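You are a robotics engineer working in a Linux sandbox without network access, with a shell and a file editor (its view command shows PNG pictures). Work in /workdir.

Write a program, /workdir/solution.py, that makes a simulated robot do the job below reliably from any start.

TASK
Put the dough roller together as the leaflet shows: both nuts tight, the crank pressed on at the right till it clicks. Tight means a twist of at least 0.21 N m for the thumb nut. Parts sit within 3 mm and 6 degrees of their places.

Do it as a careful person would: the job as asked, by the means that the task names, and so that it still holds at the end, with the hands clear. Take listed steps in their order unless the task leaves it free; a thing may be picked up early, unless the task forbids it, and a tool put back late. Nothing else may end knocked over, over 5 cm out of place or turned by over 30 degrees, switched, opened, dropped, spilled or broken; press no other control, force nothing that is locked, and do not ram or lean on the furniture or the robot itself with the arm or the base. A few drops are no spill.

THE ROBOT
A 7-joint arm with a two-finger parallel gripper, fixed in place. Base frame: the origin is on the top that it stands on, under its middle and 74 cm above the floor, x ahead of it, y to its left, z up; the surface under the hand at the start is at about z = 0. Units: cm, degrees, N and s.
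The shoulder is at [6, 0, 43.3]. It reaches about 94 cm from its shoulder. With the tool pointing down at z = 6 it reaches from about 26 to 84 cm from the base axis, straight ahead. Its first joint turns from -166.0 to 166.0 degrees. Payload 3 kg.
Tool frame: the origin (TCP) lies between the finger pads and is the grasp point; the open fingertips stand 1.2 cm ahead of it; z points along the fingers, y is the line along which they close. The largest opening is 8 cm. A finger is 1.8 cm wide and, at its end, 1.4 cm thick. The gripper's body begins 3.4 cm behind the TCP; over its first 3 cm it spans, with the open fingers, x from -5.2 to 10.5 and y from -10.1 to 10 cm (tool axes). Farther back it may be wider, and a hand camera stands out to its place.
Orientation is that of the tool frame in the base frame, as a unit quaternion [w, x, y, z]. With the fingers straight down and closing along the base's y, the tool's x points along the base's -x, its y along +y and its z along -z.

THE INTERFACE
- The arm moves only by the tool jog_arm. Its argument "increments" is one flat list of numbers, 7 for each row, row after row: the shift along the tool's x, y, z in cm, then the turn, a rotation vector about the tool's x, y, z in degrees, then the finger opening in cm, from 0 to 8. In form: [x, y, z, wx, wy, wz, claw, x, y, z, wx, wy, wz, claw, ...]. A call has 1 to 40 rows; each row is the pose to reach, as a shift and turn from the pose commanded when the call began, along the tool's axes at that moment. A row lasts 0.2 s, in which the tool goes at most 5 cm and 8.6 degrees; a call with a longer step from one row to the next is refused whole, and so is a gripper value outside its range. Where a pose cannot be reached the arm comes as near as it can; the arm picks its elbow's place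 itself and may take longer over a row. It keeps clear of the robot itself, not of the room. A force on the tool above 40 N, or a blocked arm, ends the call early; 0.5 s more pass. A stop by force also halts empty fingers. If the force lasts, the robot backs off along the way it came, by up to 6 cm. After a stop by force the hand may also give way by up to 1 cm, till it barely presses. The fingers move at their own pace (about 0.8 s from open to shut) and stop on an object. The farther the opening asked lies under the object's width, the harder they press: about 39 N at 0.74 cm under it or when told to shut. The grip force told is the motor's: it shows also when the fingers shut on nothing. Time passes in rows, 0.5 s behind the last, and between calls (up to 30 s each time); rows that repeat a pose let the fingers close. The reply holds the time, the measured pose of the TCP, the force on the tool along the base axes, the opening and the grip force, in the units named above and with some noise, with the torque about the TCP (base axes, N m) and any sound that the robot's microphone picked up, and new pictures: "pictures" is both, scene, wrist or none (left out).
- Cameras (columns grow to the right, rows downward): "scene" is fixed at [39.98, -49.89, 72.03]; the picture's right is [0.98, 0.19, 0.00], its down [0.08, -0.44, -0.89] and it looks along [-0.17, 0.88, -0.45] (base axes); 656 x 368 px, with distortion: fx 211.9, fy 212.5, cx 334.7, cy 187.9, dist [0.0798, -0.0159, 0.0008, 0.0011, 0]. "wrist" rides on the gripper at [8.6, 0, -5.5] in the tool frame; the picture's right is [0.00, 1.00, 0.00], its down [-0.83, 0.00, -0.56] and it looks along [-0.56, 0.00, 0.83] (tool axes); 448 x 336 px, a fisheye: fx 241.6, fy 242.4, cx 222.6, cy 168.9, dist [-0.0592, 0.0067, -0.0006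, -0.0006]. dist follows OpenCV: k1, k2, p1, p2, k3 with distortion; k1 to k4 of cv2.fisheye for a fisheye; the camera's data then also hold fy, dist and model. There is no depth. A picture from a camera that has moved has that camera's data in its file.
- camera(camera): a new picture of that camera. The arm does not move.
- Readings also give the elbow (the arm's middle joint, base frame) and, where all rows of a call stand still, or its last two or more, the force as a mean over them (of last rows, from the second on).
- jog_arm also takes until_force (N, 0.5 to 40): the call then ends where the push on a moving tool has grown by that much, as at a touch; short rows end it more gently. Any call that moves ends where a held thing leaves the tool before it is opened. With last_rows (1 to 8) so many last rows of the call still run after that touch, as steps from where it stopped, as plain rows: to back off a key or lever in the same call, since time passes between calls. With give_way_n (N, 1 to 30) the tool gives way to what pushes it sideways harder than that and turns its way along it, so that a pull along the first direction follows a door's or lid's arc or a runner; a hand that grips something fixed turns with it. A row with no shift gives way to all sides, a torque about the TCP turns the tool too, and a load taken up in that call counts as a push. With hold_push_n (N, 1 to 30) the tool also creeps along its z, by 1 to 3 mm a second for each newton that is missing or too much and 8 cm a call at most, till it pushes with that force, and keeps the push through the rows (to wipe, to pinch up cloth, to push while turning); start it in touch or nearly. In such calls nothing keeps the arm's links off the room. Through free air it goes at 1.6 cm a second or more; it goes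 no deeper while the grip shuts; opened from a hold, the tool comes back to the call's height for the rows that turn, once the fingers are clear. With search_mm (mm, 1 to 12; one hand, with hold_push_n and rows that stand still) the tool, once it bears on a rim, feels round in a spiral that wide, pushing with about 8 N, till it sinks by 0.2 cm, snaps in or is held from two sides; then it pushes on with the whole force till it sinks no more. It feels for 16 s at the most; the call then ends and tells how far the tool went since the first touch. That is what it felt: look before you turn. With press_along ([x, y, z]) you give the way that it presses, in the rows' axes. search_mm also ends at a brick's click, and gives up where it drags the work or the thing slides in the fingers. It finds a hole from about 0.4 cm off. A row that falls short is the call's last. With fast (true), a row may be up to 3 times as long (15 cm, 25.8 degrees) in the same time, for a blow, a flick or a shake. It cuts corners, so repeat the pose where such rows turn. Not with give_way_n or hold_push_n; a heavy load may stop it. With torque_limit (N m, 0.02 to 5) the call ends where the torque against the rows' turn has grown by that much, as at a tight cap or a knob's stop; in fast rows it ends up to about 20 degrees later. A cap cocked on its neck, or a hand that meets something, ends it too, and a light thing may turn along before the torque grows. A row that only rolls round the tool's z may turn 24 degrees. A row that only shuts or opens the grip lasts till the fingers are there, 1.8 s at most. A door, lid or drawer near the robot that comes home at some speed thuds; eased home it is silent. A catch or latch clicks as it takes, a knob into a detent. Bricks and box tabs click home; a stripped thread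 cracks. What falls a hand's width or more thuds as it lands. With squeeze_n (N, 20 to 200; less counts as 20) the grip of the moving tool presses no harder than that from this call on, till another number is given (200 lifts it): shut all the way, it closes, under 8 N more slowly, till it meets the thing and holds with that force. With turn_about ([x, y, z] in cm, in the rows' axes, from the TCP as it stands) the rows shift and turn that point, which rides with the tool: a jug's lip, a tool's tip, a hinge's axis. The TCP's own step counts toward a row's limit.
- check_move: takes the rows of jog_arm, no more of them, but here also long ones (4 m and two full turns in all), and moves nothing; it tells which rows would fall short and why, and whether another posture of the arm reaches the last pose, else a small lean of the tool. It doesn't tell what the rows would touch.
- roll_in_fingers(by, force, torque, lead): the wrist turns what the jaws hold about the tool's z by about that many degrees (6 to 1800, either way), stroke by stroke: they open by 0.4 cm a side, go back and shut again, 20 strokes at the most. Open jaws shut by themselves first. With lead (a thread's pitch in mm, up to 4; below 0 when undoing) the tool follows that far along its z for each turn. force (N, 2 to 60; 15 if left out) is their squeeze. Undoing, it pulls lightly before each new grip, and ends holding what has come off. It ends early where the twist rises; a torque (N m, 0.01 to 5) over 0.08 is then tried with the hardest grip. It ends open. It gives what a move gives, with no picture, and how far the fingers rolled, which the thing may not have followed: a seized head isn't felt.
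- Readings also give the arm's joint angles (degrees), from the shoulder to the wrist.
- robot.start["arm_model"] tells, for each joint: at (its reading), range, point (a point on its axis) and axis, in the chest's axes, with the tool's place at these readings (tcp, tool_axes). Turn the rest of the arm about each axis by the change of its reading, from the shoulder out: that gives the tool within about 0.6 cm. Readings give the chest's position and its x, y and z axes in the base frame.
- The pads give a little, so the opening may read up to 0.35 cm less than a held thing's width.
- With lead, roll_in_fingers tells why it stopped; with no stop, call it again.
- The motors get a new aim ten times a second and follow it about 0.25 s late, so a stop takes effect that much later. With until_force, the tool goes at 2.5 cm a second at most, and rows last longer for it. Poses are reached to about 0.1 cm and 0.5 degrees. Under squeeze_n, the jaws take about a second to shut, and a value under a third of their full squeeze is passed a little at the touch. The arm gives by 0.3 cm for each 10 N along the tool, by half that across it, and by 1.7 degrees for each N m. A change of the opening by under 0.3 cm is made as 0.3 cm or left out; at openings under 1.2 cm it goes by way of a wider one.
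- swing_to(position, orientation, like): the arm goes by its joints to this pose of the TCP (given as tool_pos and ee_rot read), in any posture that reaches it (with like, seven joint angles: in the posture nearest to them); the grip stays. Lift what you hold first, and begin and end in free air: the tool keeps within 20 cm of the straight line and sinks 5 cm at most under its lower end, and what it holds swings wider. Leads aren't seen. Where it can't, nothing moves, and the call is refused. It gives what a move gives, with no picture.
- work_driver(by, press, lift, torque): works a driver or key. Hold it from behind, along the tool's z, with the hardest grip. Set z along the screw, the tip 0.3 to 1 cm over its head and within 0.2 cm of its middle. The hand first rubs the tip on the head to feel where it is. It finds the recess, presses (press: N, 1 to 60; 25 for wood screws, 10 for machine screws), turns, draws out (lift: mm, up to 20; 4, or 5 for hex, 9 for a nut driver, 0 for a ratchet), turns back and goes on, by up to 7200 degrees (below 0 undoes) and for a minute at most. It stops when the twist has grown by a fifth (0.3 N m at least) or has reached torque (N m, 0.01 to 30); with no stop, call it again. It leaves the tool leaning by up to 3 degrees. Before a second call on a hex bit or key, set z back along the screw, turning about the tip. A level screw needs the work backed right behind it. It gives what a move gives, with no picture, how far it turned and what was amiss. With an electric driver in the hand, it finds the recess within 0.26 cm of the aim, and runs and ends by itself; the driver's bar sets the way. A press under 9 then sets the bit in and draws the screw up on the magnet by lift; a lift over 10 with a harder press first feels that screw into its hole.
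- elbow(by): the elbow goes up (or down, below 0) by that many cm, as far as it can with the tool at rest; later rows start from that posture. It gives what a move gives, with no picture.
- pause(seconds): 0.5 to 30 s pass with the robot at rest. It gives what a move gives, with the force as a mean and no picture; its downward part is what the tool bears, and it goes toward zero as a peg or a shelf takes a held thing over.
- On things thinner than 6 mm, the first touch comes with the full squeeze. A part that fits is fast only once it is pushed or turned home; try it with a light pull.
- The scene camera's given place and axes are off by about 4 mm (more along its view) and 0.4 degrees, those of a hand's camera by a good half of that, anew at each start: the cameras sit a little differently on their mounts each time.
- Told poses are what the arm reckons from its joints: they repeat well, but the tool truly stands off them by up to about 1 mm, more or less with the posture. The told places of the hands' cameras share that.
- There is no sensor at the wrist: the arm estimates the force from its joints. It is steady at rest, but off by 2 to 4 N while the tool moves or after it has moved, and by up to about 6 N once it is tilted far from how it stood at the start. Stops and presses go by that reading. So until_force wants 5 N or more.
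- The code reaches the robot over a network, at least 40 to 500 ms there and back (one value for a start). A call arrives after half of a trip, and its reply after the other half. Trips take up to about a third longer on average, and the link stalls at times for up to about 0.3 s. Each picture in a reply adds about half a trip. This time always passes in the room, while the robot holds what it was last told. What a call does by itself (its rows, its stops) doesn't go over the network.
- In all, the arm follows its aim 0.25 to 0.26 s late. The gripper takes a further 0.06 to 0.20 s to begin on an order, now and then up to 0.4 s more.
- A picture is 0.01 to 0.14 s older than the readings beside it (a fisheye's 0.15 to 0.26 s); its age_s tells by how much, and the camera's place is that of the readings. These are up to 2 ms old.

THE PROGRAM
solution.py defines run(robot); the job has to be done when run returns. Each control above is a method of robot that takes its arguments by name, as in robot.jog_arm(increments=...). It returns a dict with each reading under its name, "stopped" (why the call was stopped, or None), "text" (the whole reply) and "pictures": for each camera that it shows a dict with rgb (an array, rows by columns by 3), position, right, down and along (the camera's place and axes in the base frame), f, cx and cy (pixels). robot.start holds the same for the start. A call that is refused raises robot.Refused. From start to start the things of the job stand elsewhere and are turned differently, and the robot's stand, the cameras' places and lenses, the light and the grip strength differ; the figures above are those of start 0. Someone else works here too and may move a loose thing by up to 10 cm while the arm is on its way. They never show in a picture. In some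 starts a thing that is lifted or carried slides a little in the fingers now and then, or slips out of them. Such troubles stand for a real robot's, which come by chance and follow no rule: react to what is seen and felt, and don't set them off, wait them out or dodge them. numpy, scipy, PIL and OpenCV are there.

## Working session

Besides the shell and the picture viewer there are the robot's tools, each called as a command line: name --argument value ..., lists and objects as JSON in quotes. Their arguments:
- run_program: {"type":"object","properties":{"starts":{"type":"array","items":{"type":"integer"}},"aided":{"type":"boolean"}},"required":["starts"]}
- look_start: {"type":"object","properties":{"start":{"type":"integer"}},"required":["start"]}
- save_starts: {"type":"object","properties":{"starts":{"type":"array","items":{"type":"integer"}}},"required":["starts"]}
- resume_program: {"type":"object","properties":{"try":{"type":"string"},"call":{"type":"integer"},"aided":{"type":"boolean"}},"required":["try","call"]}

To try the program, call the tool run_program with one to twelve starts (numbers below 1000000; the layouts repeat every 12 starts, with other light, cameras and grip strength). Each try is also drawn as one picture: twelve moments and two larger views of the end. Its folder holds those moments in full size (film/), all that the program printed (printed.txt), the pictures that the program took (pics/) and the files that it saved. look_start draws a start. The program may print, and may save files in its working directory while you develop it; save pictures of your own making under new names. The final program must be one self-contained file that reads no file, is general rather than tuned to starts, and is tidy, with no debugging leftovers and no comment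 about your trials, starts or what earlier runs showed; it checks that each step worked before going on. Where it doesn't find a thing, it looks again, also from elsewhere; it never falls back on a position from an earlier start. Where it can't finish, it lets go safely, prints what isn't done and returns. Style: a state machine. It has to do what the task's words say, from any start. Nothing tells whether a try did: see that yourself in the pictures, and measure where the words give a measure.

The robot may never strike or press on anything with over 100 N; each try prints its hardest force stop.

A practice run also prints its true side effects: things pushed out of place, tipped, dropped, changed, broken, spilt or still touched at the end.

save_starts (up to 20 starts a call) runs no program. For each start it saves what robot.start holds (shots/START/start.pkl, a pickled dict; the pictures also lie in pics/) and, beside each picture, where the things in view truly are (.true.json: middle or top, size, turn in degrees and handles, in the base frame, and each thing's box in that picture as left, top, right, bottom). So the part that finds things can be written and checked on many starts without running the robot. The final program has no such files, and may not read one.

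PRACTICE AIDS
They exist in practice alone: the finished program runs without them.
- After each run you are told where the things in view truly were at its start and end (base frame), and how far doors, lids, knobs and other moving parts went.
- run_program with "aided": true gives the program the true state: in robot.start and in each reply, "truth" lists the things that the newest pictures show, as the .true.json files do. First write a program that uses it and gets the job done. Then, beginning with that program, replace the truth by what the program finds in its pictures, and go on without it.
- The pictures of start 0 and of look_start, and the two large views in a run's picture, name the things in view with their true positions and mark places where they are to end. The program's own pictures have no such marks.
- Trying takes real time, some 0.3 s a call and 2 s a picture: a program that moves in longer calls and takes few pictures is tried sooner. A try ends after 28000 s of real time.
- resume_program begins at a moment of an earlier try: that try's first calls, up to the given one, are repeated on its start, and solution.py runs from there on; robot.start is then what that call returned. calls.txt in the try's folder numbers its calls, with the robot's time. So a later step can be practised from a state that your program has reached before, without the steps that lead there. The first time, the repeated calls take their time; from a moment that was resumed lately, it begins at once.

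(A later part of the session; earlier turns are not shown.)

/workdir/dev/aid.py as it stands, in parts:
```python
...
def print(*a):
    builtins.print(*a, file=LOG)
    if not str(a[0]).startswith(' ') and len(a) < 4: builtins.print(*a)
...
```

View /workdir/tmp/a.png

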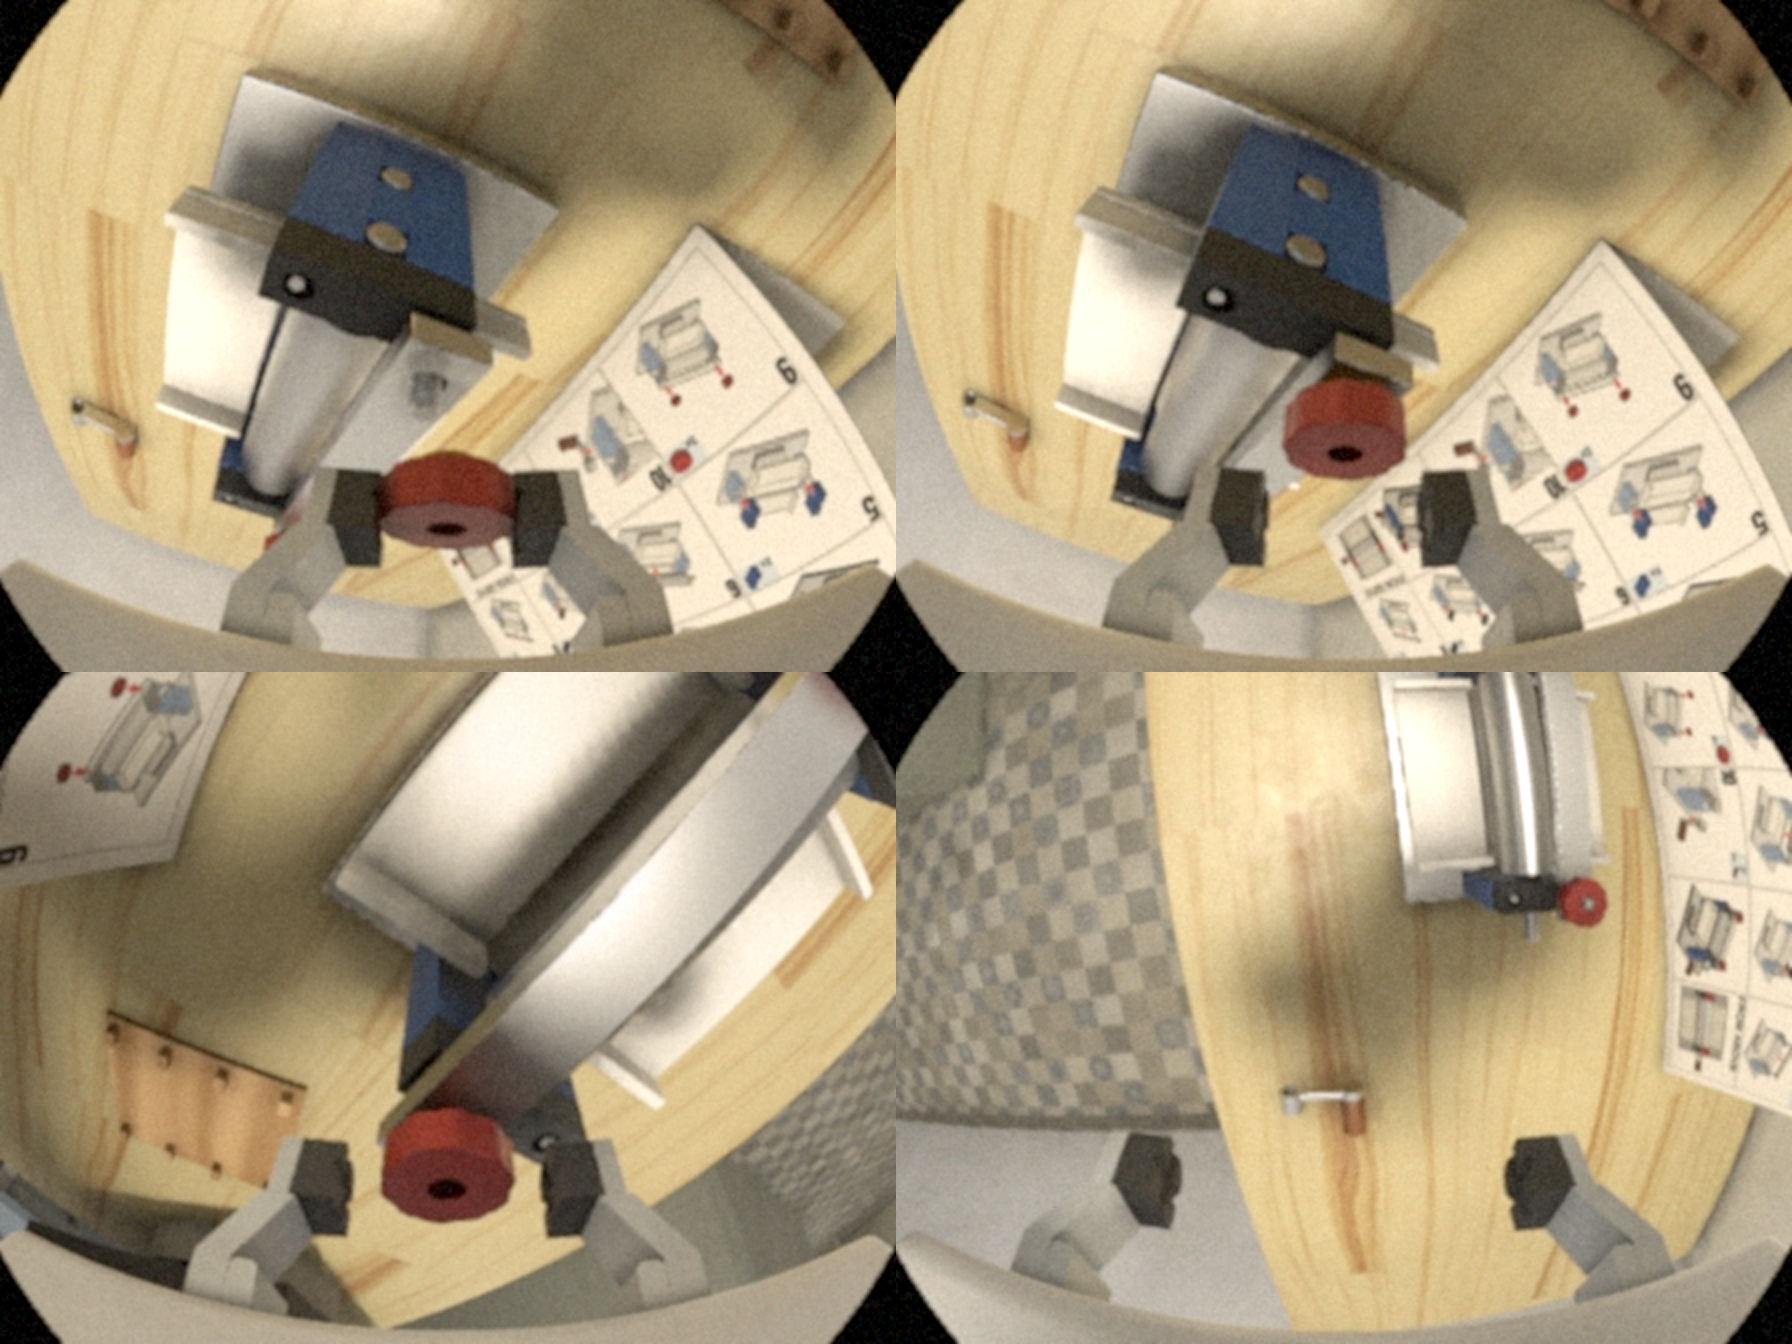

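```bash
cd /workdir && for s in 13 15 16 17 21 22 23; do sed -n '/^crank fin/,$p' runs/032_start$s/log.txt | grep "press\|verify\|heard\|felt" | cut -c1-100 | sed "s/^/$s/"; done; grep -B4 "verify crank" runs/032_start16/log.txt | grep look; grep -h "verify" runs/032_*/log.txt | grep -v crank | python -c "
import sys,re,numpy as np,collections
np.set_printoptions(precision=2,suppress=True)
D=collections.defaultdict(list)
for l in sys.stdin:
    m=re.match(r'\s+verify (.*) sup (\S+) seen (\S+) \[(.*)\]',l); D[m[1]].append([float(m[2]),float(m[3])]+list(map(float,m[4].split())))
for k,v in D.items():
    v=np.array(v); print('%-14s'%k,len(v),'sup',np.percentile(v[:,0],[0,10,50]),'seen',np.percentile(v[:,1],[0,50]),'z',np.percentile(v[:,4],[0,10,50,90,100]),'xy',np.abs(v[:,2:4]).max(0),'rot',np.abs(v[:,5:]).max(0))
"
```

```text
13    heard snap
13    press [ 0.02 -0.05 -0.05] [-0.8  0.1 -1.6]
13    verify crank sup 0.24 seen 164 [-0.05  0.05 -0.05 -0.42  0.05  0.24] 
13    verify crank sup 0.71 seen 194 [ 0.13  0.08  0.02  0.99 -0.29  0.1 ] 
15    heard snap
15    press [ 0.07  0.   -0.05] [ 1.3  1.3 -0.5]
15    verify crank sup 0.36 seen 120 [-0.07  0.04  0.06  1.01 -0.06  0.37] 
15    verify crank sup 0.75 seen 207 [ 0.12  0.06  0.08 -0.22 -0.08 -0.11] 
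16    heard snap
16    press [-0.08  0.11 -0.05] [ 1.7 -0.2 -0.8]
16    verify crank sup 0.57 seen 15 [ 0.01 -0.02 -0.66 -0.55  0.05  0.09] 
16    verify crank sup 0.40 seen 136 [-0.01 -0.03 -0.19  0.63  0.12 -0.97] 
16Trouble in 'verify': the crank is not in its place
17    heard snap
17    press [ 0.06  0.06 -0.03] [ 1.2  2.8 -2.3]
17    verify crank sup 0.40 seen 126 [-0.09  0.09  0.07  0.07 -0.08  0.76] 
21    heard snap
21    press [-0.    0.08  0.  ] [ 0.5  0.4 -0.7]
21    verify crank sup 0.53 seen 81 [ 0.02  0.05  0.08  0.27 -0.05 -0.63] 
22    heard snap
22    press [ 0.06 -0.06 -0.07] [ 1.  -1.   0.8]
22    verify crank sup 0.66 seen 55 [ 0.03  0.01 -0.09  0.8   0.39 -0.21] 
23    heard snap
23    press [-0.17 -0.06  0.  ] [2.6 2.5 0.7]
23    verify crank sup 0.24 seen 92 [ 0.01 -0.05 -0.38  0.2  -0.12 -0.28] 
23    verify crank sup 0.58 seen 162 [ 0.01  0.04  0.11  2.28 -0.45 -0.08] 
    look 103 t=1385
    look 104 t=1392
    look 105 t=1397
    look 106 t=1403Traceback (most recent call last):
  File "<string>", line 6, in <module>
    m=re.match(r'\s+verify (.*) sup (\S+) seen (\S+) \[(.*)\]',l); D[m[1]].append([float(m[2]),float(m[3])]+list(map(float,m[4].split())))
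                                                                     ~^^^
TypeError: 'NoneType' object is not subscriptable
```

```bash
cd /workdir && wc -l src/*.py dev/*.py && cat build.sh && cat src/10_geometry.py src/20_models.py
```

```text
   237 src/10_geometry.py
   202 src/20_models.py
   257 src/30_fit.py
   134 src/35_find.py
   175 src/40_arm.py
   290 src/50_plan.py
   497 src/60_job.py
    57 dev/aid.py
    28 dev/aid2.py
    52 dev/ba.py
    42 dev/cam.py
    53 dev/draw.py
    19 dev/e1.py
    16 dev/e2.py
    47 dev/lib0.py
    56 dev/shapes0.py
    16 dev/snap.py
    13 dev/x1.py
    22 dev/x2.py
    23 dev/x3.py
    15 dev/x4.py
    21 dev/x5.py
  2272 total
cd /workdir; cat src/[1-6]*.py "$@" > solution.py; python -c "import ast;ast.parse(open('solution.py').read())"
import copy
import functools
import itertools

import cv2
import numpy as np
from scipy import ndimage
from scipy.spatial.transform import Rotation

# ---------------------------------------------------------------- geometry

X, Y, Z = np.eye(3)


def unit(v):
    v = np.asarray(v, float)
    return v / (np.linalg.norm(v, axis=-1, keepdims=True) + 1e-12)


def shift(x=0.0, y=0.0, z=0.0):
    T = np.eye(4)
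    T[:3, 3] = x, y, z
    return T


def turn(axis, degrees=1.0):
    """The turn about an axis; the axis' length multiplies the angle."""
    T = np.eye(4)
    T[:3, :3] = Rotation.from_rotvec(np.multiply(axis, degrees), degrees=True).as_matrix()
    return T


def frame(x_axis, y_axis, z_axis, origin=(0, 0, 0)):
    T = shift(*origin)
    T[:3, :3] = Rotation.from_matrix(np.array([x_axis, y_axis, z_axis], float).T).as_matrix()
    return T


def inverse(T):
    U = np.eye(4)
    U[:3, :3] = T[:3, :3].T
    U[:3, 3] = -T[:3, :3].T @ T[:3, 3]
    return U


def apply(T, points):
    return np.asarray(points, float) @ T[:3, :3].T + T[:3, 3]


def as_step(T):
    """A pose as six numbers: shift in cm and rotation vector in degrees."""
    return np.r_[T[:3, 3], Rotation.from_matrix(T[:3, :3]).as_rotvec(degrees=True)]


def from_step(step):
    return shift(*step[:3]) @ turn(step[3:])


def apart(A, B):
    """Distance and angle between two poses."""
    step = as_step(inverse(A) @ B)
    return np.linalg.norm(step[:3]), np.linalg.norm(step[3:])


def heading(v):
    return np.degrees(np.arctan2(v[1], v[0]))


def wrap(degrees, period=360.0):
    return (degrees + period / 2) % period - period / 2


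def steps(low, high, pitch):
    """Evenly spread values from low to high, no farther apart than pitch."""
    return np.linspace(low, high, int(np.ceil((high - low) / pitch - 1e-6)) + 1)


def grid(*axes):
    return np.stack(np.meshgrid(*axes, indexing="ij"), -1).reshape(-1, len(axes))


class Solid:
    """A box, or with axis (0, 1, 2) the cylinder that fills this box."""

    def __init__(self, colour, x, y, z, axis=None, rims=(-1, 1)):
        bounds = np.sort(np.array([(-b, b) if np.isscalar(b) else b for b in (x, y, z)], float))
        self.colour, self.axis, self.rims = colour, axis, rims
        self.centre, self.half = bounds.mean(1), (bounds[:, 1] - bounds[:, 0]) / 2
        if axis is not None:
            self.across = [i for i in range(3) if i != axis]
            self.radius = self.half[self.across[0]]

    def distance(self, points):
        """Signed distance of points from the surface."""
        q = np.abs(points - self.centre) - self.half
        if self.axis is not None:
            radial = np.linalg.norm((points - self.centre)[..., self.across], axis=-1)
            q = np.stack([radial - self.radius, q[..., self.axis]], -1)
        return np.linalg.norm(np.maximum(q, 0), axis=-1) + np.minimum(q.max(-1), 0)

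    def entry(self, origin, rays, grow=0.0):
        """How far along each ray it enters the solid; inf where it misses."""
        o = origin - self.centre
        d = np.where(np.abs(rays) < 1e-9, 1e-9, rays)
        a, b = (-self.half - grow - o) / d, (self.half + grow - o) / d
        near, far = np.minimum(a, b).max(1), np.maximum(a, b).min(1)
        if self.axis is not None:
            o, d = o[self.across], d[:, self.across]
            dd, od = (d * d).sum(1), d @ o
            square = od * od - dd * (o @ o - (self.radius + grow) ** 2)
            root = np.sqrt(np.maximum(square, 0))
            near = np.maximum(near, (-od - root) / dd)
            far = np.where(square > 0, np.minimum(far, (root - od) / dd), -np.inf)
        return np.where((near < far) & (near > 0), near, np.inf)

    def skin(self, pitch):
        """Points spread over the surface, and their normals."""
        points, normals = [], []
        if self.axis is None:
            for i, side in itertools.product(range(3), (-1, 1)):
                points.append(grid(*[[side * h] if j == i else steps(-h, h, pitch)
                                     for j, h in enumerate(self.half)]))
                normals.append(np.tile(side * np.eye(3)[i], (len(points[-1]), 1)))
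        else:
            along, length = np.eye(3)[self.axis], self.half[self.axis]
            ring = circle(self.axis, self.radius, pitch)[0]
            for h in steps(-length, length, pitch):
                points.append(ring + h * along)
                normals.append(ring / self.radius)
            for side, r in itertools.product((-1, 1), steps(0, self.radius, pitch)[:-1]):
                points.append(circle(self.axis, r, pitch)[0] + side * length * along)
                normals.append(np.tile(side * along, (len(points[-1]), 1)))
        return np.vstack(points) + self.centre, np.vstack(normals)


def rod(colour, axis, radius, span, at=(0.0, 0.0), rims=(-1, 1)):
    """A cylinder along an axis; at is its place along the other two."""
    bounds = [(c - radius, c + radius) for c in at]
    bounds.insert(axis, span)
    return Solid(colour, *bounds, axis=axis, rims=rims)


def circle(axis, radius, pitch):
    """Points and tangents of a circle about a coordinate axis."""
    count = max(8, int(np.ceil(2 * np.pi * radius / pitch))) if radius else 1
    angle = (np.arange(count)[:, None] + 0.5) * 2 * np.pi / count
    u, v = np.eye(3)[(axis + 1) % 3], np.eye(3)[(axis + 2) % 3]
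    return radius * (np.cos(angle) * u + np.sin(angle) * v), np.cos(angle) * v - np.sin(angle) * u


class Shape:
    """A union of solids. Bores are rods that only show as rims in its faces."""

    def __init__(self, solids, bores=(), pitch=0.25, edges=True):
        self.solids, self.bores, self.pitch = list(solids), list(bores), pitch
        self.low = np.min([s.centre - s.half for s in self.solids], 0)
        self.high = np.max([s.centre + s.half for s in self.solids], 0)
        self.centre = (self.low + self.high) / 2
        self.radius = np.linalg.norm(self.high - self.centre)
        if edges:
            self.edges, self.tangents = self._creases()

    def distance(self, points):
        return np.min([s.distance(points) for s in self.solids], 0)

    def skin(self, pitch):
        """Points of the outer surface, their normals and colours."""
        parts = [s.skin(pitch) for s in self.solids]
        points, normals = (np.vstack(a) for a in zip(*parts))
        colours = np.concatenate([[s.colour] * len(p) for s, (p, _) in zip(self.solids, parts)])
        outer = self.distance(points + 0.02 * normals) > 0.01
        return points[outer], normals[outer], colours[outer]

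    def _creases(self):
        found = []
        for solid in self.solids:
            for points, tangents, u, v in self._edges_of(solid):
                probes = [points + 0.01 * (a * u + b * v) for a in (-1, 1) for b in (-1, 1)]
                crease = sum(self.distance(p) < 0 for p in probes) % 2 == 1
                found.append(np.c_[points, tangents][crease])
        for bore in self.bores:
            found += [np.c_[p, t] for p, t, _, _ in self._edges_of(bore, self.pitch * 0.7)]
        found = np.vstack(found + [np.zeros((0, 6))])
        return found[:, :3], found[:, 3:]

    def _edges_of(self, solid, pitch=None):
        axes, pitch = np.eye(3), pitch or self.pitch
        if solid.axis is not None:
            ring, tangents = circle(solid.axis, solid.radius, pitch)
            for side in solid.rims:
                end = solid.centre + side * solid.half * axes[solid.axis]
                yield ring + end, tangents, unit(ring), axes[solid.axis]
            return
        for i, a, b in itertools.product(range(3), (-1, 1), (-1, 1)):
            u, v = axes[(i + 1) % 3], axes[(i + 2) % 3]
            corner = solid.centre + solid.half * (a * u + b * v)
            points = corner + self._stations(solid.half[i], pitch)[:, None] * axes[i]
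            yield points, np.tile(axes[i], (len(points), 1)), u, v

    @staticmethod
    def _stations(half, pitch):
        marks = steps(-half, half, pitch)
        return (marks[1:] + marks[:-1]) / 2

    def outline(self, eye):
        """Points and tangents of the creases and of the round sides as seen from eye."""
        points, tangents = [self.edges], [self.tangents]
        for s in self.solids:
            if s.axis is None:
                continue
            along = np.eye(3)[s.axis]
            toward = (eye - s.centre) * (1 - along)
            cosine = s.radius / np.linalg.norm(toward)
            if cosine > 0.9:
                continue
            line = s.centre + self._stations(s.half[s.axis], self.pitch)[:, None] * along
            sideways = np.sqrt(1 - cosine ** 2) * np.cross(along, unit(toward))
            for side in (-1, 1):
                points.append(line + s.radius * (cosine * unit(toward) + side * sideways))
                tangents.append(np.tile(along, (len(line), 1)))
        return np.vstack(points), np.vstack(tangents)


def cast(bodies, origin, rays, grow=0.0):
    """Distance to the first of the (shape, pose) bodies along unit rays, and the colour there."""
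    reach, colour = np.full(len(rays), np.inf), np.zeros(len(rays), int)
    for shape, T in bodies:
        centre = apply(T, shape.centre) - origin
        close = np.flatnonzero(centre @ centre - (rays @ centre) ** 2 < (shape.radius + abs(grow)) ** 2)
        if not len(close):
            continue
        o, d = apply(inverse(T), origin), rays[close] @ T[:3, :3]
        for solid in shape.solids:
            t = solid.entry(o, d, grow)
            nearer = t < reach[close]
            reach[close[nearer]], colour[close[nearer]] = t[nearer], solid.colour
    return reach, colour


# ---------------------------------------------------------------- the hand and the kit

WOOD, BLUE, RED, DARK, WHITE, STEEL, BROWN = range(7)
PALETTE = np.array([(190, 170, 122), (55, 85, 150), (200, 65, 60), (55, 55, 55),
                    (225, 225, 220), (170, 170, 170), (135, 85, 58)], float)
SHINY = np.isin(np.arange(len(PALETTE)), (WHITE, STEEL))
OPPONENT = np.array([(1 / 3, 1 / 3, 1 / 3), (-0.6, -0.6, 1.2), (1.0, -1.0, 0.0)], np.float32)
TONE = np.log(PALETTE + 30) @ OPPONENT.T

OPEN = 8.0
PAD_HALF, PAD_TIP = 0.9, 1.2
DOWN = frame(-X, Y, -Z)
CAMERA = frame(Y, (-0.827, 0, -0.562), (-0.562, 0, 0.827), (8.6, 0, -5.5))


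@functools.lru_cache(64)
def hand_shape(opening, camera=False):
    """Fingers, body and camera in the tool frame."""
    solids = [Solid(WHITE, 2.1, 10.1, (-6.0, -3.6)), Solid(WHITE, 2.7, 10.4, (-15.0, -6.0)),
              Solid(DARK, (-5.3, -2.4), 1.8, (-8.4, -4.6)), rod(WHITE, 2, 4.6, (-17.0, -10.3))]
    if camera:
        solids += [Solid(DARK, (7.0, 10.9), 1.5, (-8.5, -4.9)), Solid(DARK, (2.5, 7.2), 0.8, (-10.2, -6.9))]
    for side in (-1, 1):
        for colour, width, inner, outer, span in ((DARK, PAD_HALF, 0.0, 1.45, (-0.8, PAD_TIP)),
                                                  (WHITE, 1.0, 0.9, 2.1, (-2.0, -0.8)),
                                                  (WHITE, 1.05, 1.2, 2.7, (-3.6, -1.8))):
            solids.append(Solid(colour, width, (side * (opening / 2 + inner), side * (opening / 2 + outer)), span))
    return Shape(solids, edges=False)


STAND_SHAPE = Shape([Solid(DARK, (-5.0, 14.6), (-13.5, 21.8), (6.2, 10.2)), rod(WHITE, 2, 8.0, (10.0, 36.0), (6.0, 0.0))],
                    pitch=0.8)

POST_X, POST_Y, POST_TOP, PLATE_TOP, SOCKET_Y = 8.1, 1.9, 13.0, 1.4, 4.7
BLOCK_HEIGHT, TOP_HEIGHT, BAR_HEIGHT, AXLE_HEIGHT = 3.7, 1.6, 0.8, 3.0
SHAFT_END = 11.1
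THREAD_LENGTH, THREAD_PITCH_MM, TIGHT = 0.75, 1.25, 0.21


def base_shape():
    solids = [Solid(STEEL, 9.43, 7.43, (PLATE_TOP - 0.1, PLATE_TOP))]  # its sides only mirror the table
    rim = (PLATE_TOP, PLATE_TOP + 1.0)
    for a in (-1, 1):
        solids += [rod(STEEL, 2, 0.39, (PLATE_TOP, 10.0), (a * POST_X, -POST_Y), rims=(1,)),
                   rod(STEEL, 2, 0.39, (PLATE_TOP, 12.85), (a * POST_X, POST_Y), rims=(1,))]
        y = a * SOCKET_Y
        for b in (-1, 1):
            solids += [Solid(DARK, 3.47, (y + b * 1.61, y + b * 1.97), rim),
                       Solid(DARK, (b * 3.11, b * 3.47), (y - 1.97, y + 1.97), rim)]
    return Shape(solids, pitch=0.4)


def leaflet_shape():
    return Shape([Solid(WHITE, 21.0, (0.0, 32.0), (-0.3, 0.0))], pitch=0.8)


def post_holes(height):
    return [rod(DARK, 2, 0.48, (0, height), (0, a * POST_Y)) for a in (-1, 1)]


def roller_shape(colour, right_end):
    return Shape([rod(colour, 0, 1.75, 6.63), rod(STEEL, 0, 0.59, (-8.92, right_end - 0.18)),
                  rod(STEEL, 0, 0.42, (-9.1, right_end))], [rod(STEEL, 0, 1.0, 6.63)])


BASE_SHAPE = base_shape()
BLOCK_SHAPE = Shape([Solid(BLUE, 0.9, 2.9, (0, 2.4))]
                    + [Solid(BLUE, 0.9, (a * 0.67, a * 2.9), (0, BLOCK_HEIGHT)) for a in (-1, 1)],
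                    post_holes(BLOCK_HEIGHT), 0.2)
TOP_SHAPE = Shape([Solid(DARK, 0.9, 2.9, (0, TOP_HEIGHT))], post_holes(TOP_HEIGHT), 0.2)
BAR_SHAPE = Shape([Solid(STEEL, 9.5, 1.1, (0, BAR_HEIGHT))],
                  [rod(DARK, 2, 0.49, (0, BAR_HEIGHT), (a * POST_X, 0)) for a in (-1, 1)])
NUT_SHAPE = Shape([rod(RED, 2, 1.46, (0.55, 1.6)), rod(RED, 2, 0.8, (0, 0.55), rims=())],
                  [rod(DARK, 2, 0.42, (0, 1.6))], 0.15)
SHELF_SHAPE = Shape([Solid(WHITE, 3.0, 1.45, (0, 4.1)), Solid(WHITE, 6.38, 2.48, (4.1, 4.62))]
                    + [Solid(WHITE, (a * 5.84, a * 6.38), 2.48, (4.1, 6.08)) for a in (-1, 1)], pitch=0.3)
PLAIN_SHAPE = roller_shape(WHITE, 9.1)
DRIVE_SHAPE = roller_shape(STEEL, SHAFT_END)
CRANK_SHAPE = Shape([rod(STEEL, 0, 1.08, (0, 1.95)), Solid(STEEL, (0, 0.7), (0.8, 5.5), 0.67),
                     rod(STEEL, 0, 1.1, (0, 0.7), (5.5, 0)), rod(BROWN, 0, 1.07, (0.7, 4.92), (5.5, 0))],
                    [rod(DARK, 0, 0.78, (0, 1.4), rims=(-1,))], 0.2)
REST_SHAPE = Shape([Solid(BROWN, 6.0, 7.0, (0, 0.6))]
                   + [Solid(BROWN, (x - 0.5, x + 0.5), (y - 0.3, y + 0.3), (0.6, 1.6))
                      for x in (-5, 5) for y in (-6.3, -1.7, 1.7, 6.3)], pitch=0.5)

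HALF_TURN = turn(Z, 180)
ON_FACE, ON_END, UPSIDE_DOWN = turn(Y, 90), turn(X, 90), turn(X, 180)


class Kind:
    """A kind of thing.

    pinches are the places to take it, as (point, closing axis, width, cost). twins are the turns that leave
    it fit for its place, rests the ways it can lie on the table, the usual one first. spin is the axis of a
    round thing."""

    def __init__(self, name, shape, pinches=(), twins=(HALF_TURN,), rests=(), spin=None, pitch=0.4):
        self.name, self.shape, self.pinches, self.spin = name, shape, pinches, spin
        self.twins, self.telltale, self.doubt = [np.eye(4), *twins], None, 0.3
        self.skin = shape.skin(pitch)[0]
        self.rests = [shift(z=-apply(T, self.skin)[:, 2].min()) @ T for T in (np.eye(4), *rests)]


def around(axis, pitch, whole=360):
    return [turn(axis, angle) for angle in range(0, whole, pitch)]


BASE = Kind("base", BASE_SHAPE)
BLOCK = Kind("bearing block", BLOCK_SHAPE,
             [((0, 0, 2.7), Y, 5.8, 0.0), ((0, 0, 1.85), Y, 5.8, 0.4), ((0, 0, 1.5), X, 1.8, 0.8)]
             + [((0, y, 2.7), X, 1.8, 0.5) for y in (-1.9, 1.9)] + [((0, y, 1.85), Z, 3.7, 0.5) for y in (-1.9, 1.9)],
             rests=(ON_FACE, ON_END, UPSIDE_DOWN))
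TOP = Kind("top block", TOP_SHAPE,
           [((0, 0, 0.8), Y, 5.8, 0.0), ((0, 0, 0.8), X, 1.8, 0.3), ((0, 0, 0.8), Z, 1.6, 0.3)]
           + [((0, y, 0.8), X, 1.8, 0.6) for y in (-1.9, 1.9)],
           (HALF_TURN, shift(z=TOP_HEIGHT) @ UPSIDE_DOWN), (ON_FACE, ON_END))
BAR = Kind("tie bar", BAR_SHAPE,
           [((x, 0, 0.5), Y, 2.2, 0.2 * abs(x)) for x in (0, -2, 2, -4, 4, -5.5, 5.5, -7, 7)]
           + [((0, 0, 0.4), Z, 0.8, 0.3)],
           rests=(ON_END,))
NUT = Kind("thumb nut", NUT_SHAPE, [((0, 0, 1.1), T[:3, 0], 2.92, 0.0) for T in around(Z, 30, 180)],
           around(Z, 30)[1:], (UPSIDE_DOWN, ON_FACE), Z, 0.3)
SHELF = Kind("dough shelf", SHELF_SHAPE,
             [((x, 0, 5.2), Y, 4.96, 0.15 * abs(x)) for x in (0, -2.5, 2.5)] + [((0, 0, 2.8), Y, 2.9, 0.6)]
             + [((x, 0, 6.05), X, 0.54, 0.3) for x in (-6.11, 6.11)]
             + [((0, 0, 2.8), X, 6.0, 0.6), ((0, 0, 2.3), Z, 4.62, 0.6)],
             rests=(ON_END, UPSIDE_DOWN))
ROLLER_PINCHES = [((x, 0, 0.3), Y, 3.5, abs(x)) for x in (0, -1.2, 1.2, -2.4, 2.4)]
ROLLS = [turn(X, angle) for angle in (-10, 10)]
PLAIN = Kind("plain roller", PLAIN_SHAPE, ROLLER_PINCHES, [HALF_TURN, *ROLLS, *(HALF_TURN @ ROLLS)], spin=X)
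DRIVE = Kind("drive roller", DRIVE_SHAPE, ROLLER_PINCHES, ROLLS, spin=X)
CRANK = Kind("crank", CRANK_SHAPE,
             [((1.8, 0, 0), Y, 2.16, 0.0), ((2.0, 0, 0), Y, 2.16, 0.3), ((2.8, 5.5, 0), Y, 2.14, 3.0)],
             around(X, 15)[1:], (UPSIDE_DOWN, turn(Y, -90)), pitch=0.3)
REST = Kind("roller rest", REST_SHAPE, pitch=0.8)
LEAFLET = Kind("leaflet", leaflet_shape(), twins=(), pitch=1.0)
STAND = Kind("stand", STAND_SHAPE, pitch=0.8)
BASE.rests, LEAFLET.rests = [np.eye(4)], [turn(X, 54)]
BASE.telltale = Shape([rod(STEEL, 2, 0.39, (10.4, 12.85), (x, POST_Y), rims=(1,)) for x in (-POST_X, POST_X)])
DRIVE.telltale = Shape([rod(STEEL, 0, 0.59, (9.5, SHAFT_END - 0.18), rims=(1,))])
BASE.doubt, REST.doubt = 0.45, 0.2
ROLLER_ON_REST = shift(z=2.33)
PLAIN.rests.insert(0, ROLLER_ON_REST)
DRIVE.rests.insert(0, ROLLER_ON_REST)

KIT = {BASE: 1, LEAFLET: 1, BLOCK: 4, NUT: 2, TOP: 2, SHELF: 2, PLAIN: 1, DRIVE: 1, BAR: 1, CRANK: 1, REST: 1}


class Step:
    """A part's place in the frame of the base, the way out of it, and how long that way is guided."""

    def __init__(self, name, kind, place, guided, way=Z):
        self.name, self.kind, self.place, self.guided, self.way = name, kind, shift(*place), guided, way
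        self.part, self.done = None, False


def leaflet_steps():
    def pair(name, kind, z, y=0.0):
        return [Step(f"{side} {name}", kind, (x, y, z), POST_TOP - z)
                for side, x in (("right", POST_X), ("left", -POST_X))]

    upper = PLATE_TOP + BLOCK_HEIGHT
    top = upper + BLOCK_HEIGHT
    bar = top + TOP_HEIGHT
    return [*pair("lower bearing block", BLOCK, PLATE_TOP),
            Step("plain roller", PLAIN, (0, 0, PLATE_TOP + AXLE_HEIGHT), 1.6),
            Step("rear shelf", SHELF, (0, SOCKET_Y, PLATE_TOP), 1.0),
            Step("front shelf", SHELF, (0, -SOCKET_Y, PLATE_TOP), 1.0),
            *pair("upper bearing block", BLOCK, upper),
            Step("drive roller", DRIVE, (0, 0, upper + AXLE_HEIGHT), 1.6),
            *pair("top block", TOP, top),
            Step("tie bar", BAR, (0, POST_Y, bar), POST_TOP - bar),
            *pair("thumb nut", NUT, bar + BAR_HEIGHT + THREAD_LENGTH, POST_Y),
            Step("crank", CRANK, (SHAFT_END - 1.4, 0, upper + AXLE_HEIGHT), 1.4, X)]


class Thing:
    def __init__(self, kind, pose):
        self.kind, self.pose, self.seated = kind, pose, False
        self.failed_grips = []

    @property
    def body(self):
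        return self.kind.shape, self.pose

    @property
    def middle(self):
        return apply(self.pose, self.kind.shape.centre)


def machine(things, base):
    """The base with the parts on it as one kind of thing."""
    solids = []
    for thing in things:
        for solid in thing.kind.shape.solids:
            solids.append(copy.copy(solid))
            solids[-1].centre = apply(inverse(base) @ thing.pose, solid.centre)
    whole = Kind("machine", Shape(solids, pitch=0.4))
    whole.rests, whole.telltale = BASE.rests, BASE.telltale
    return whole
```

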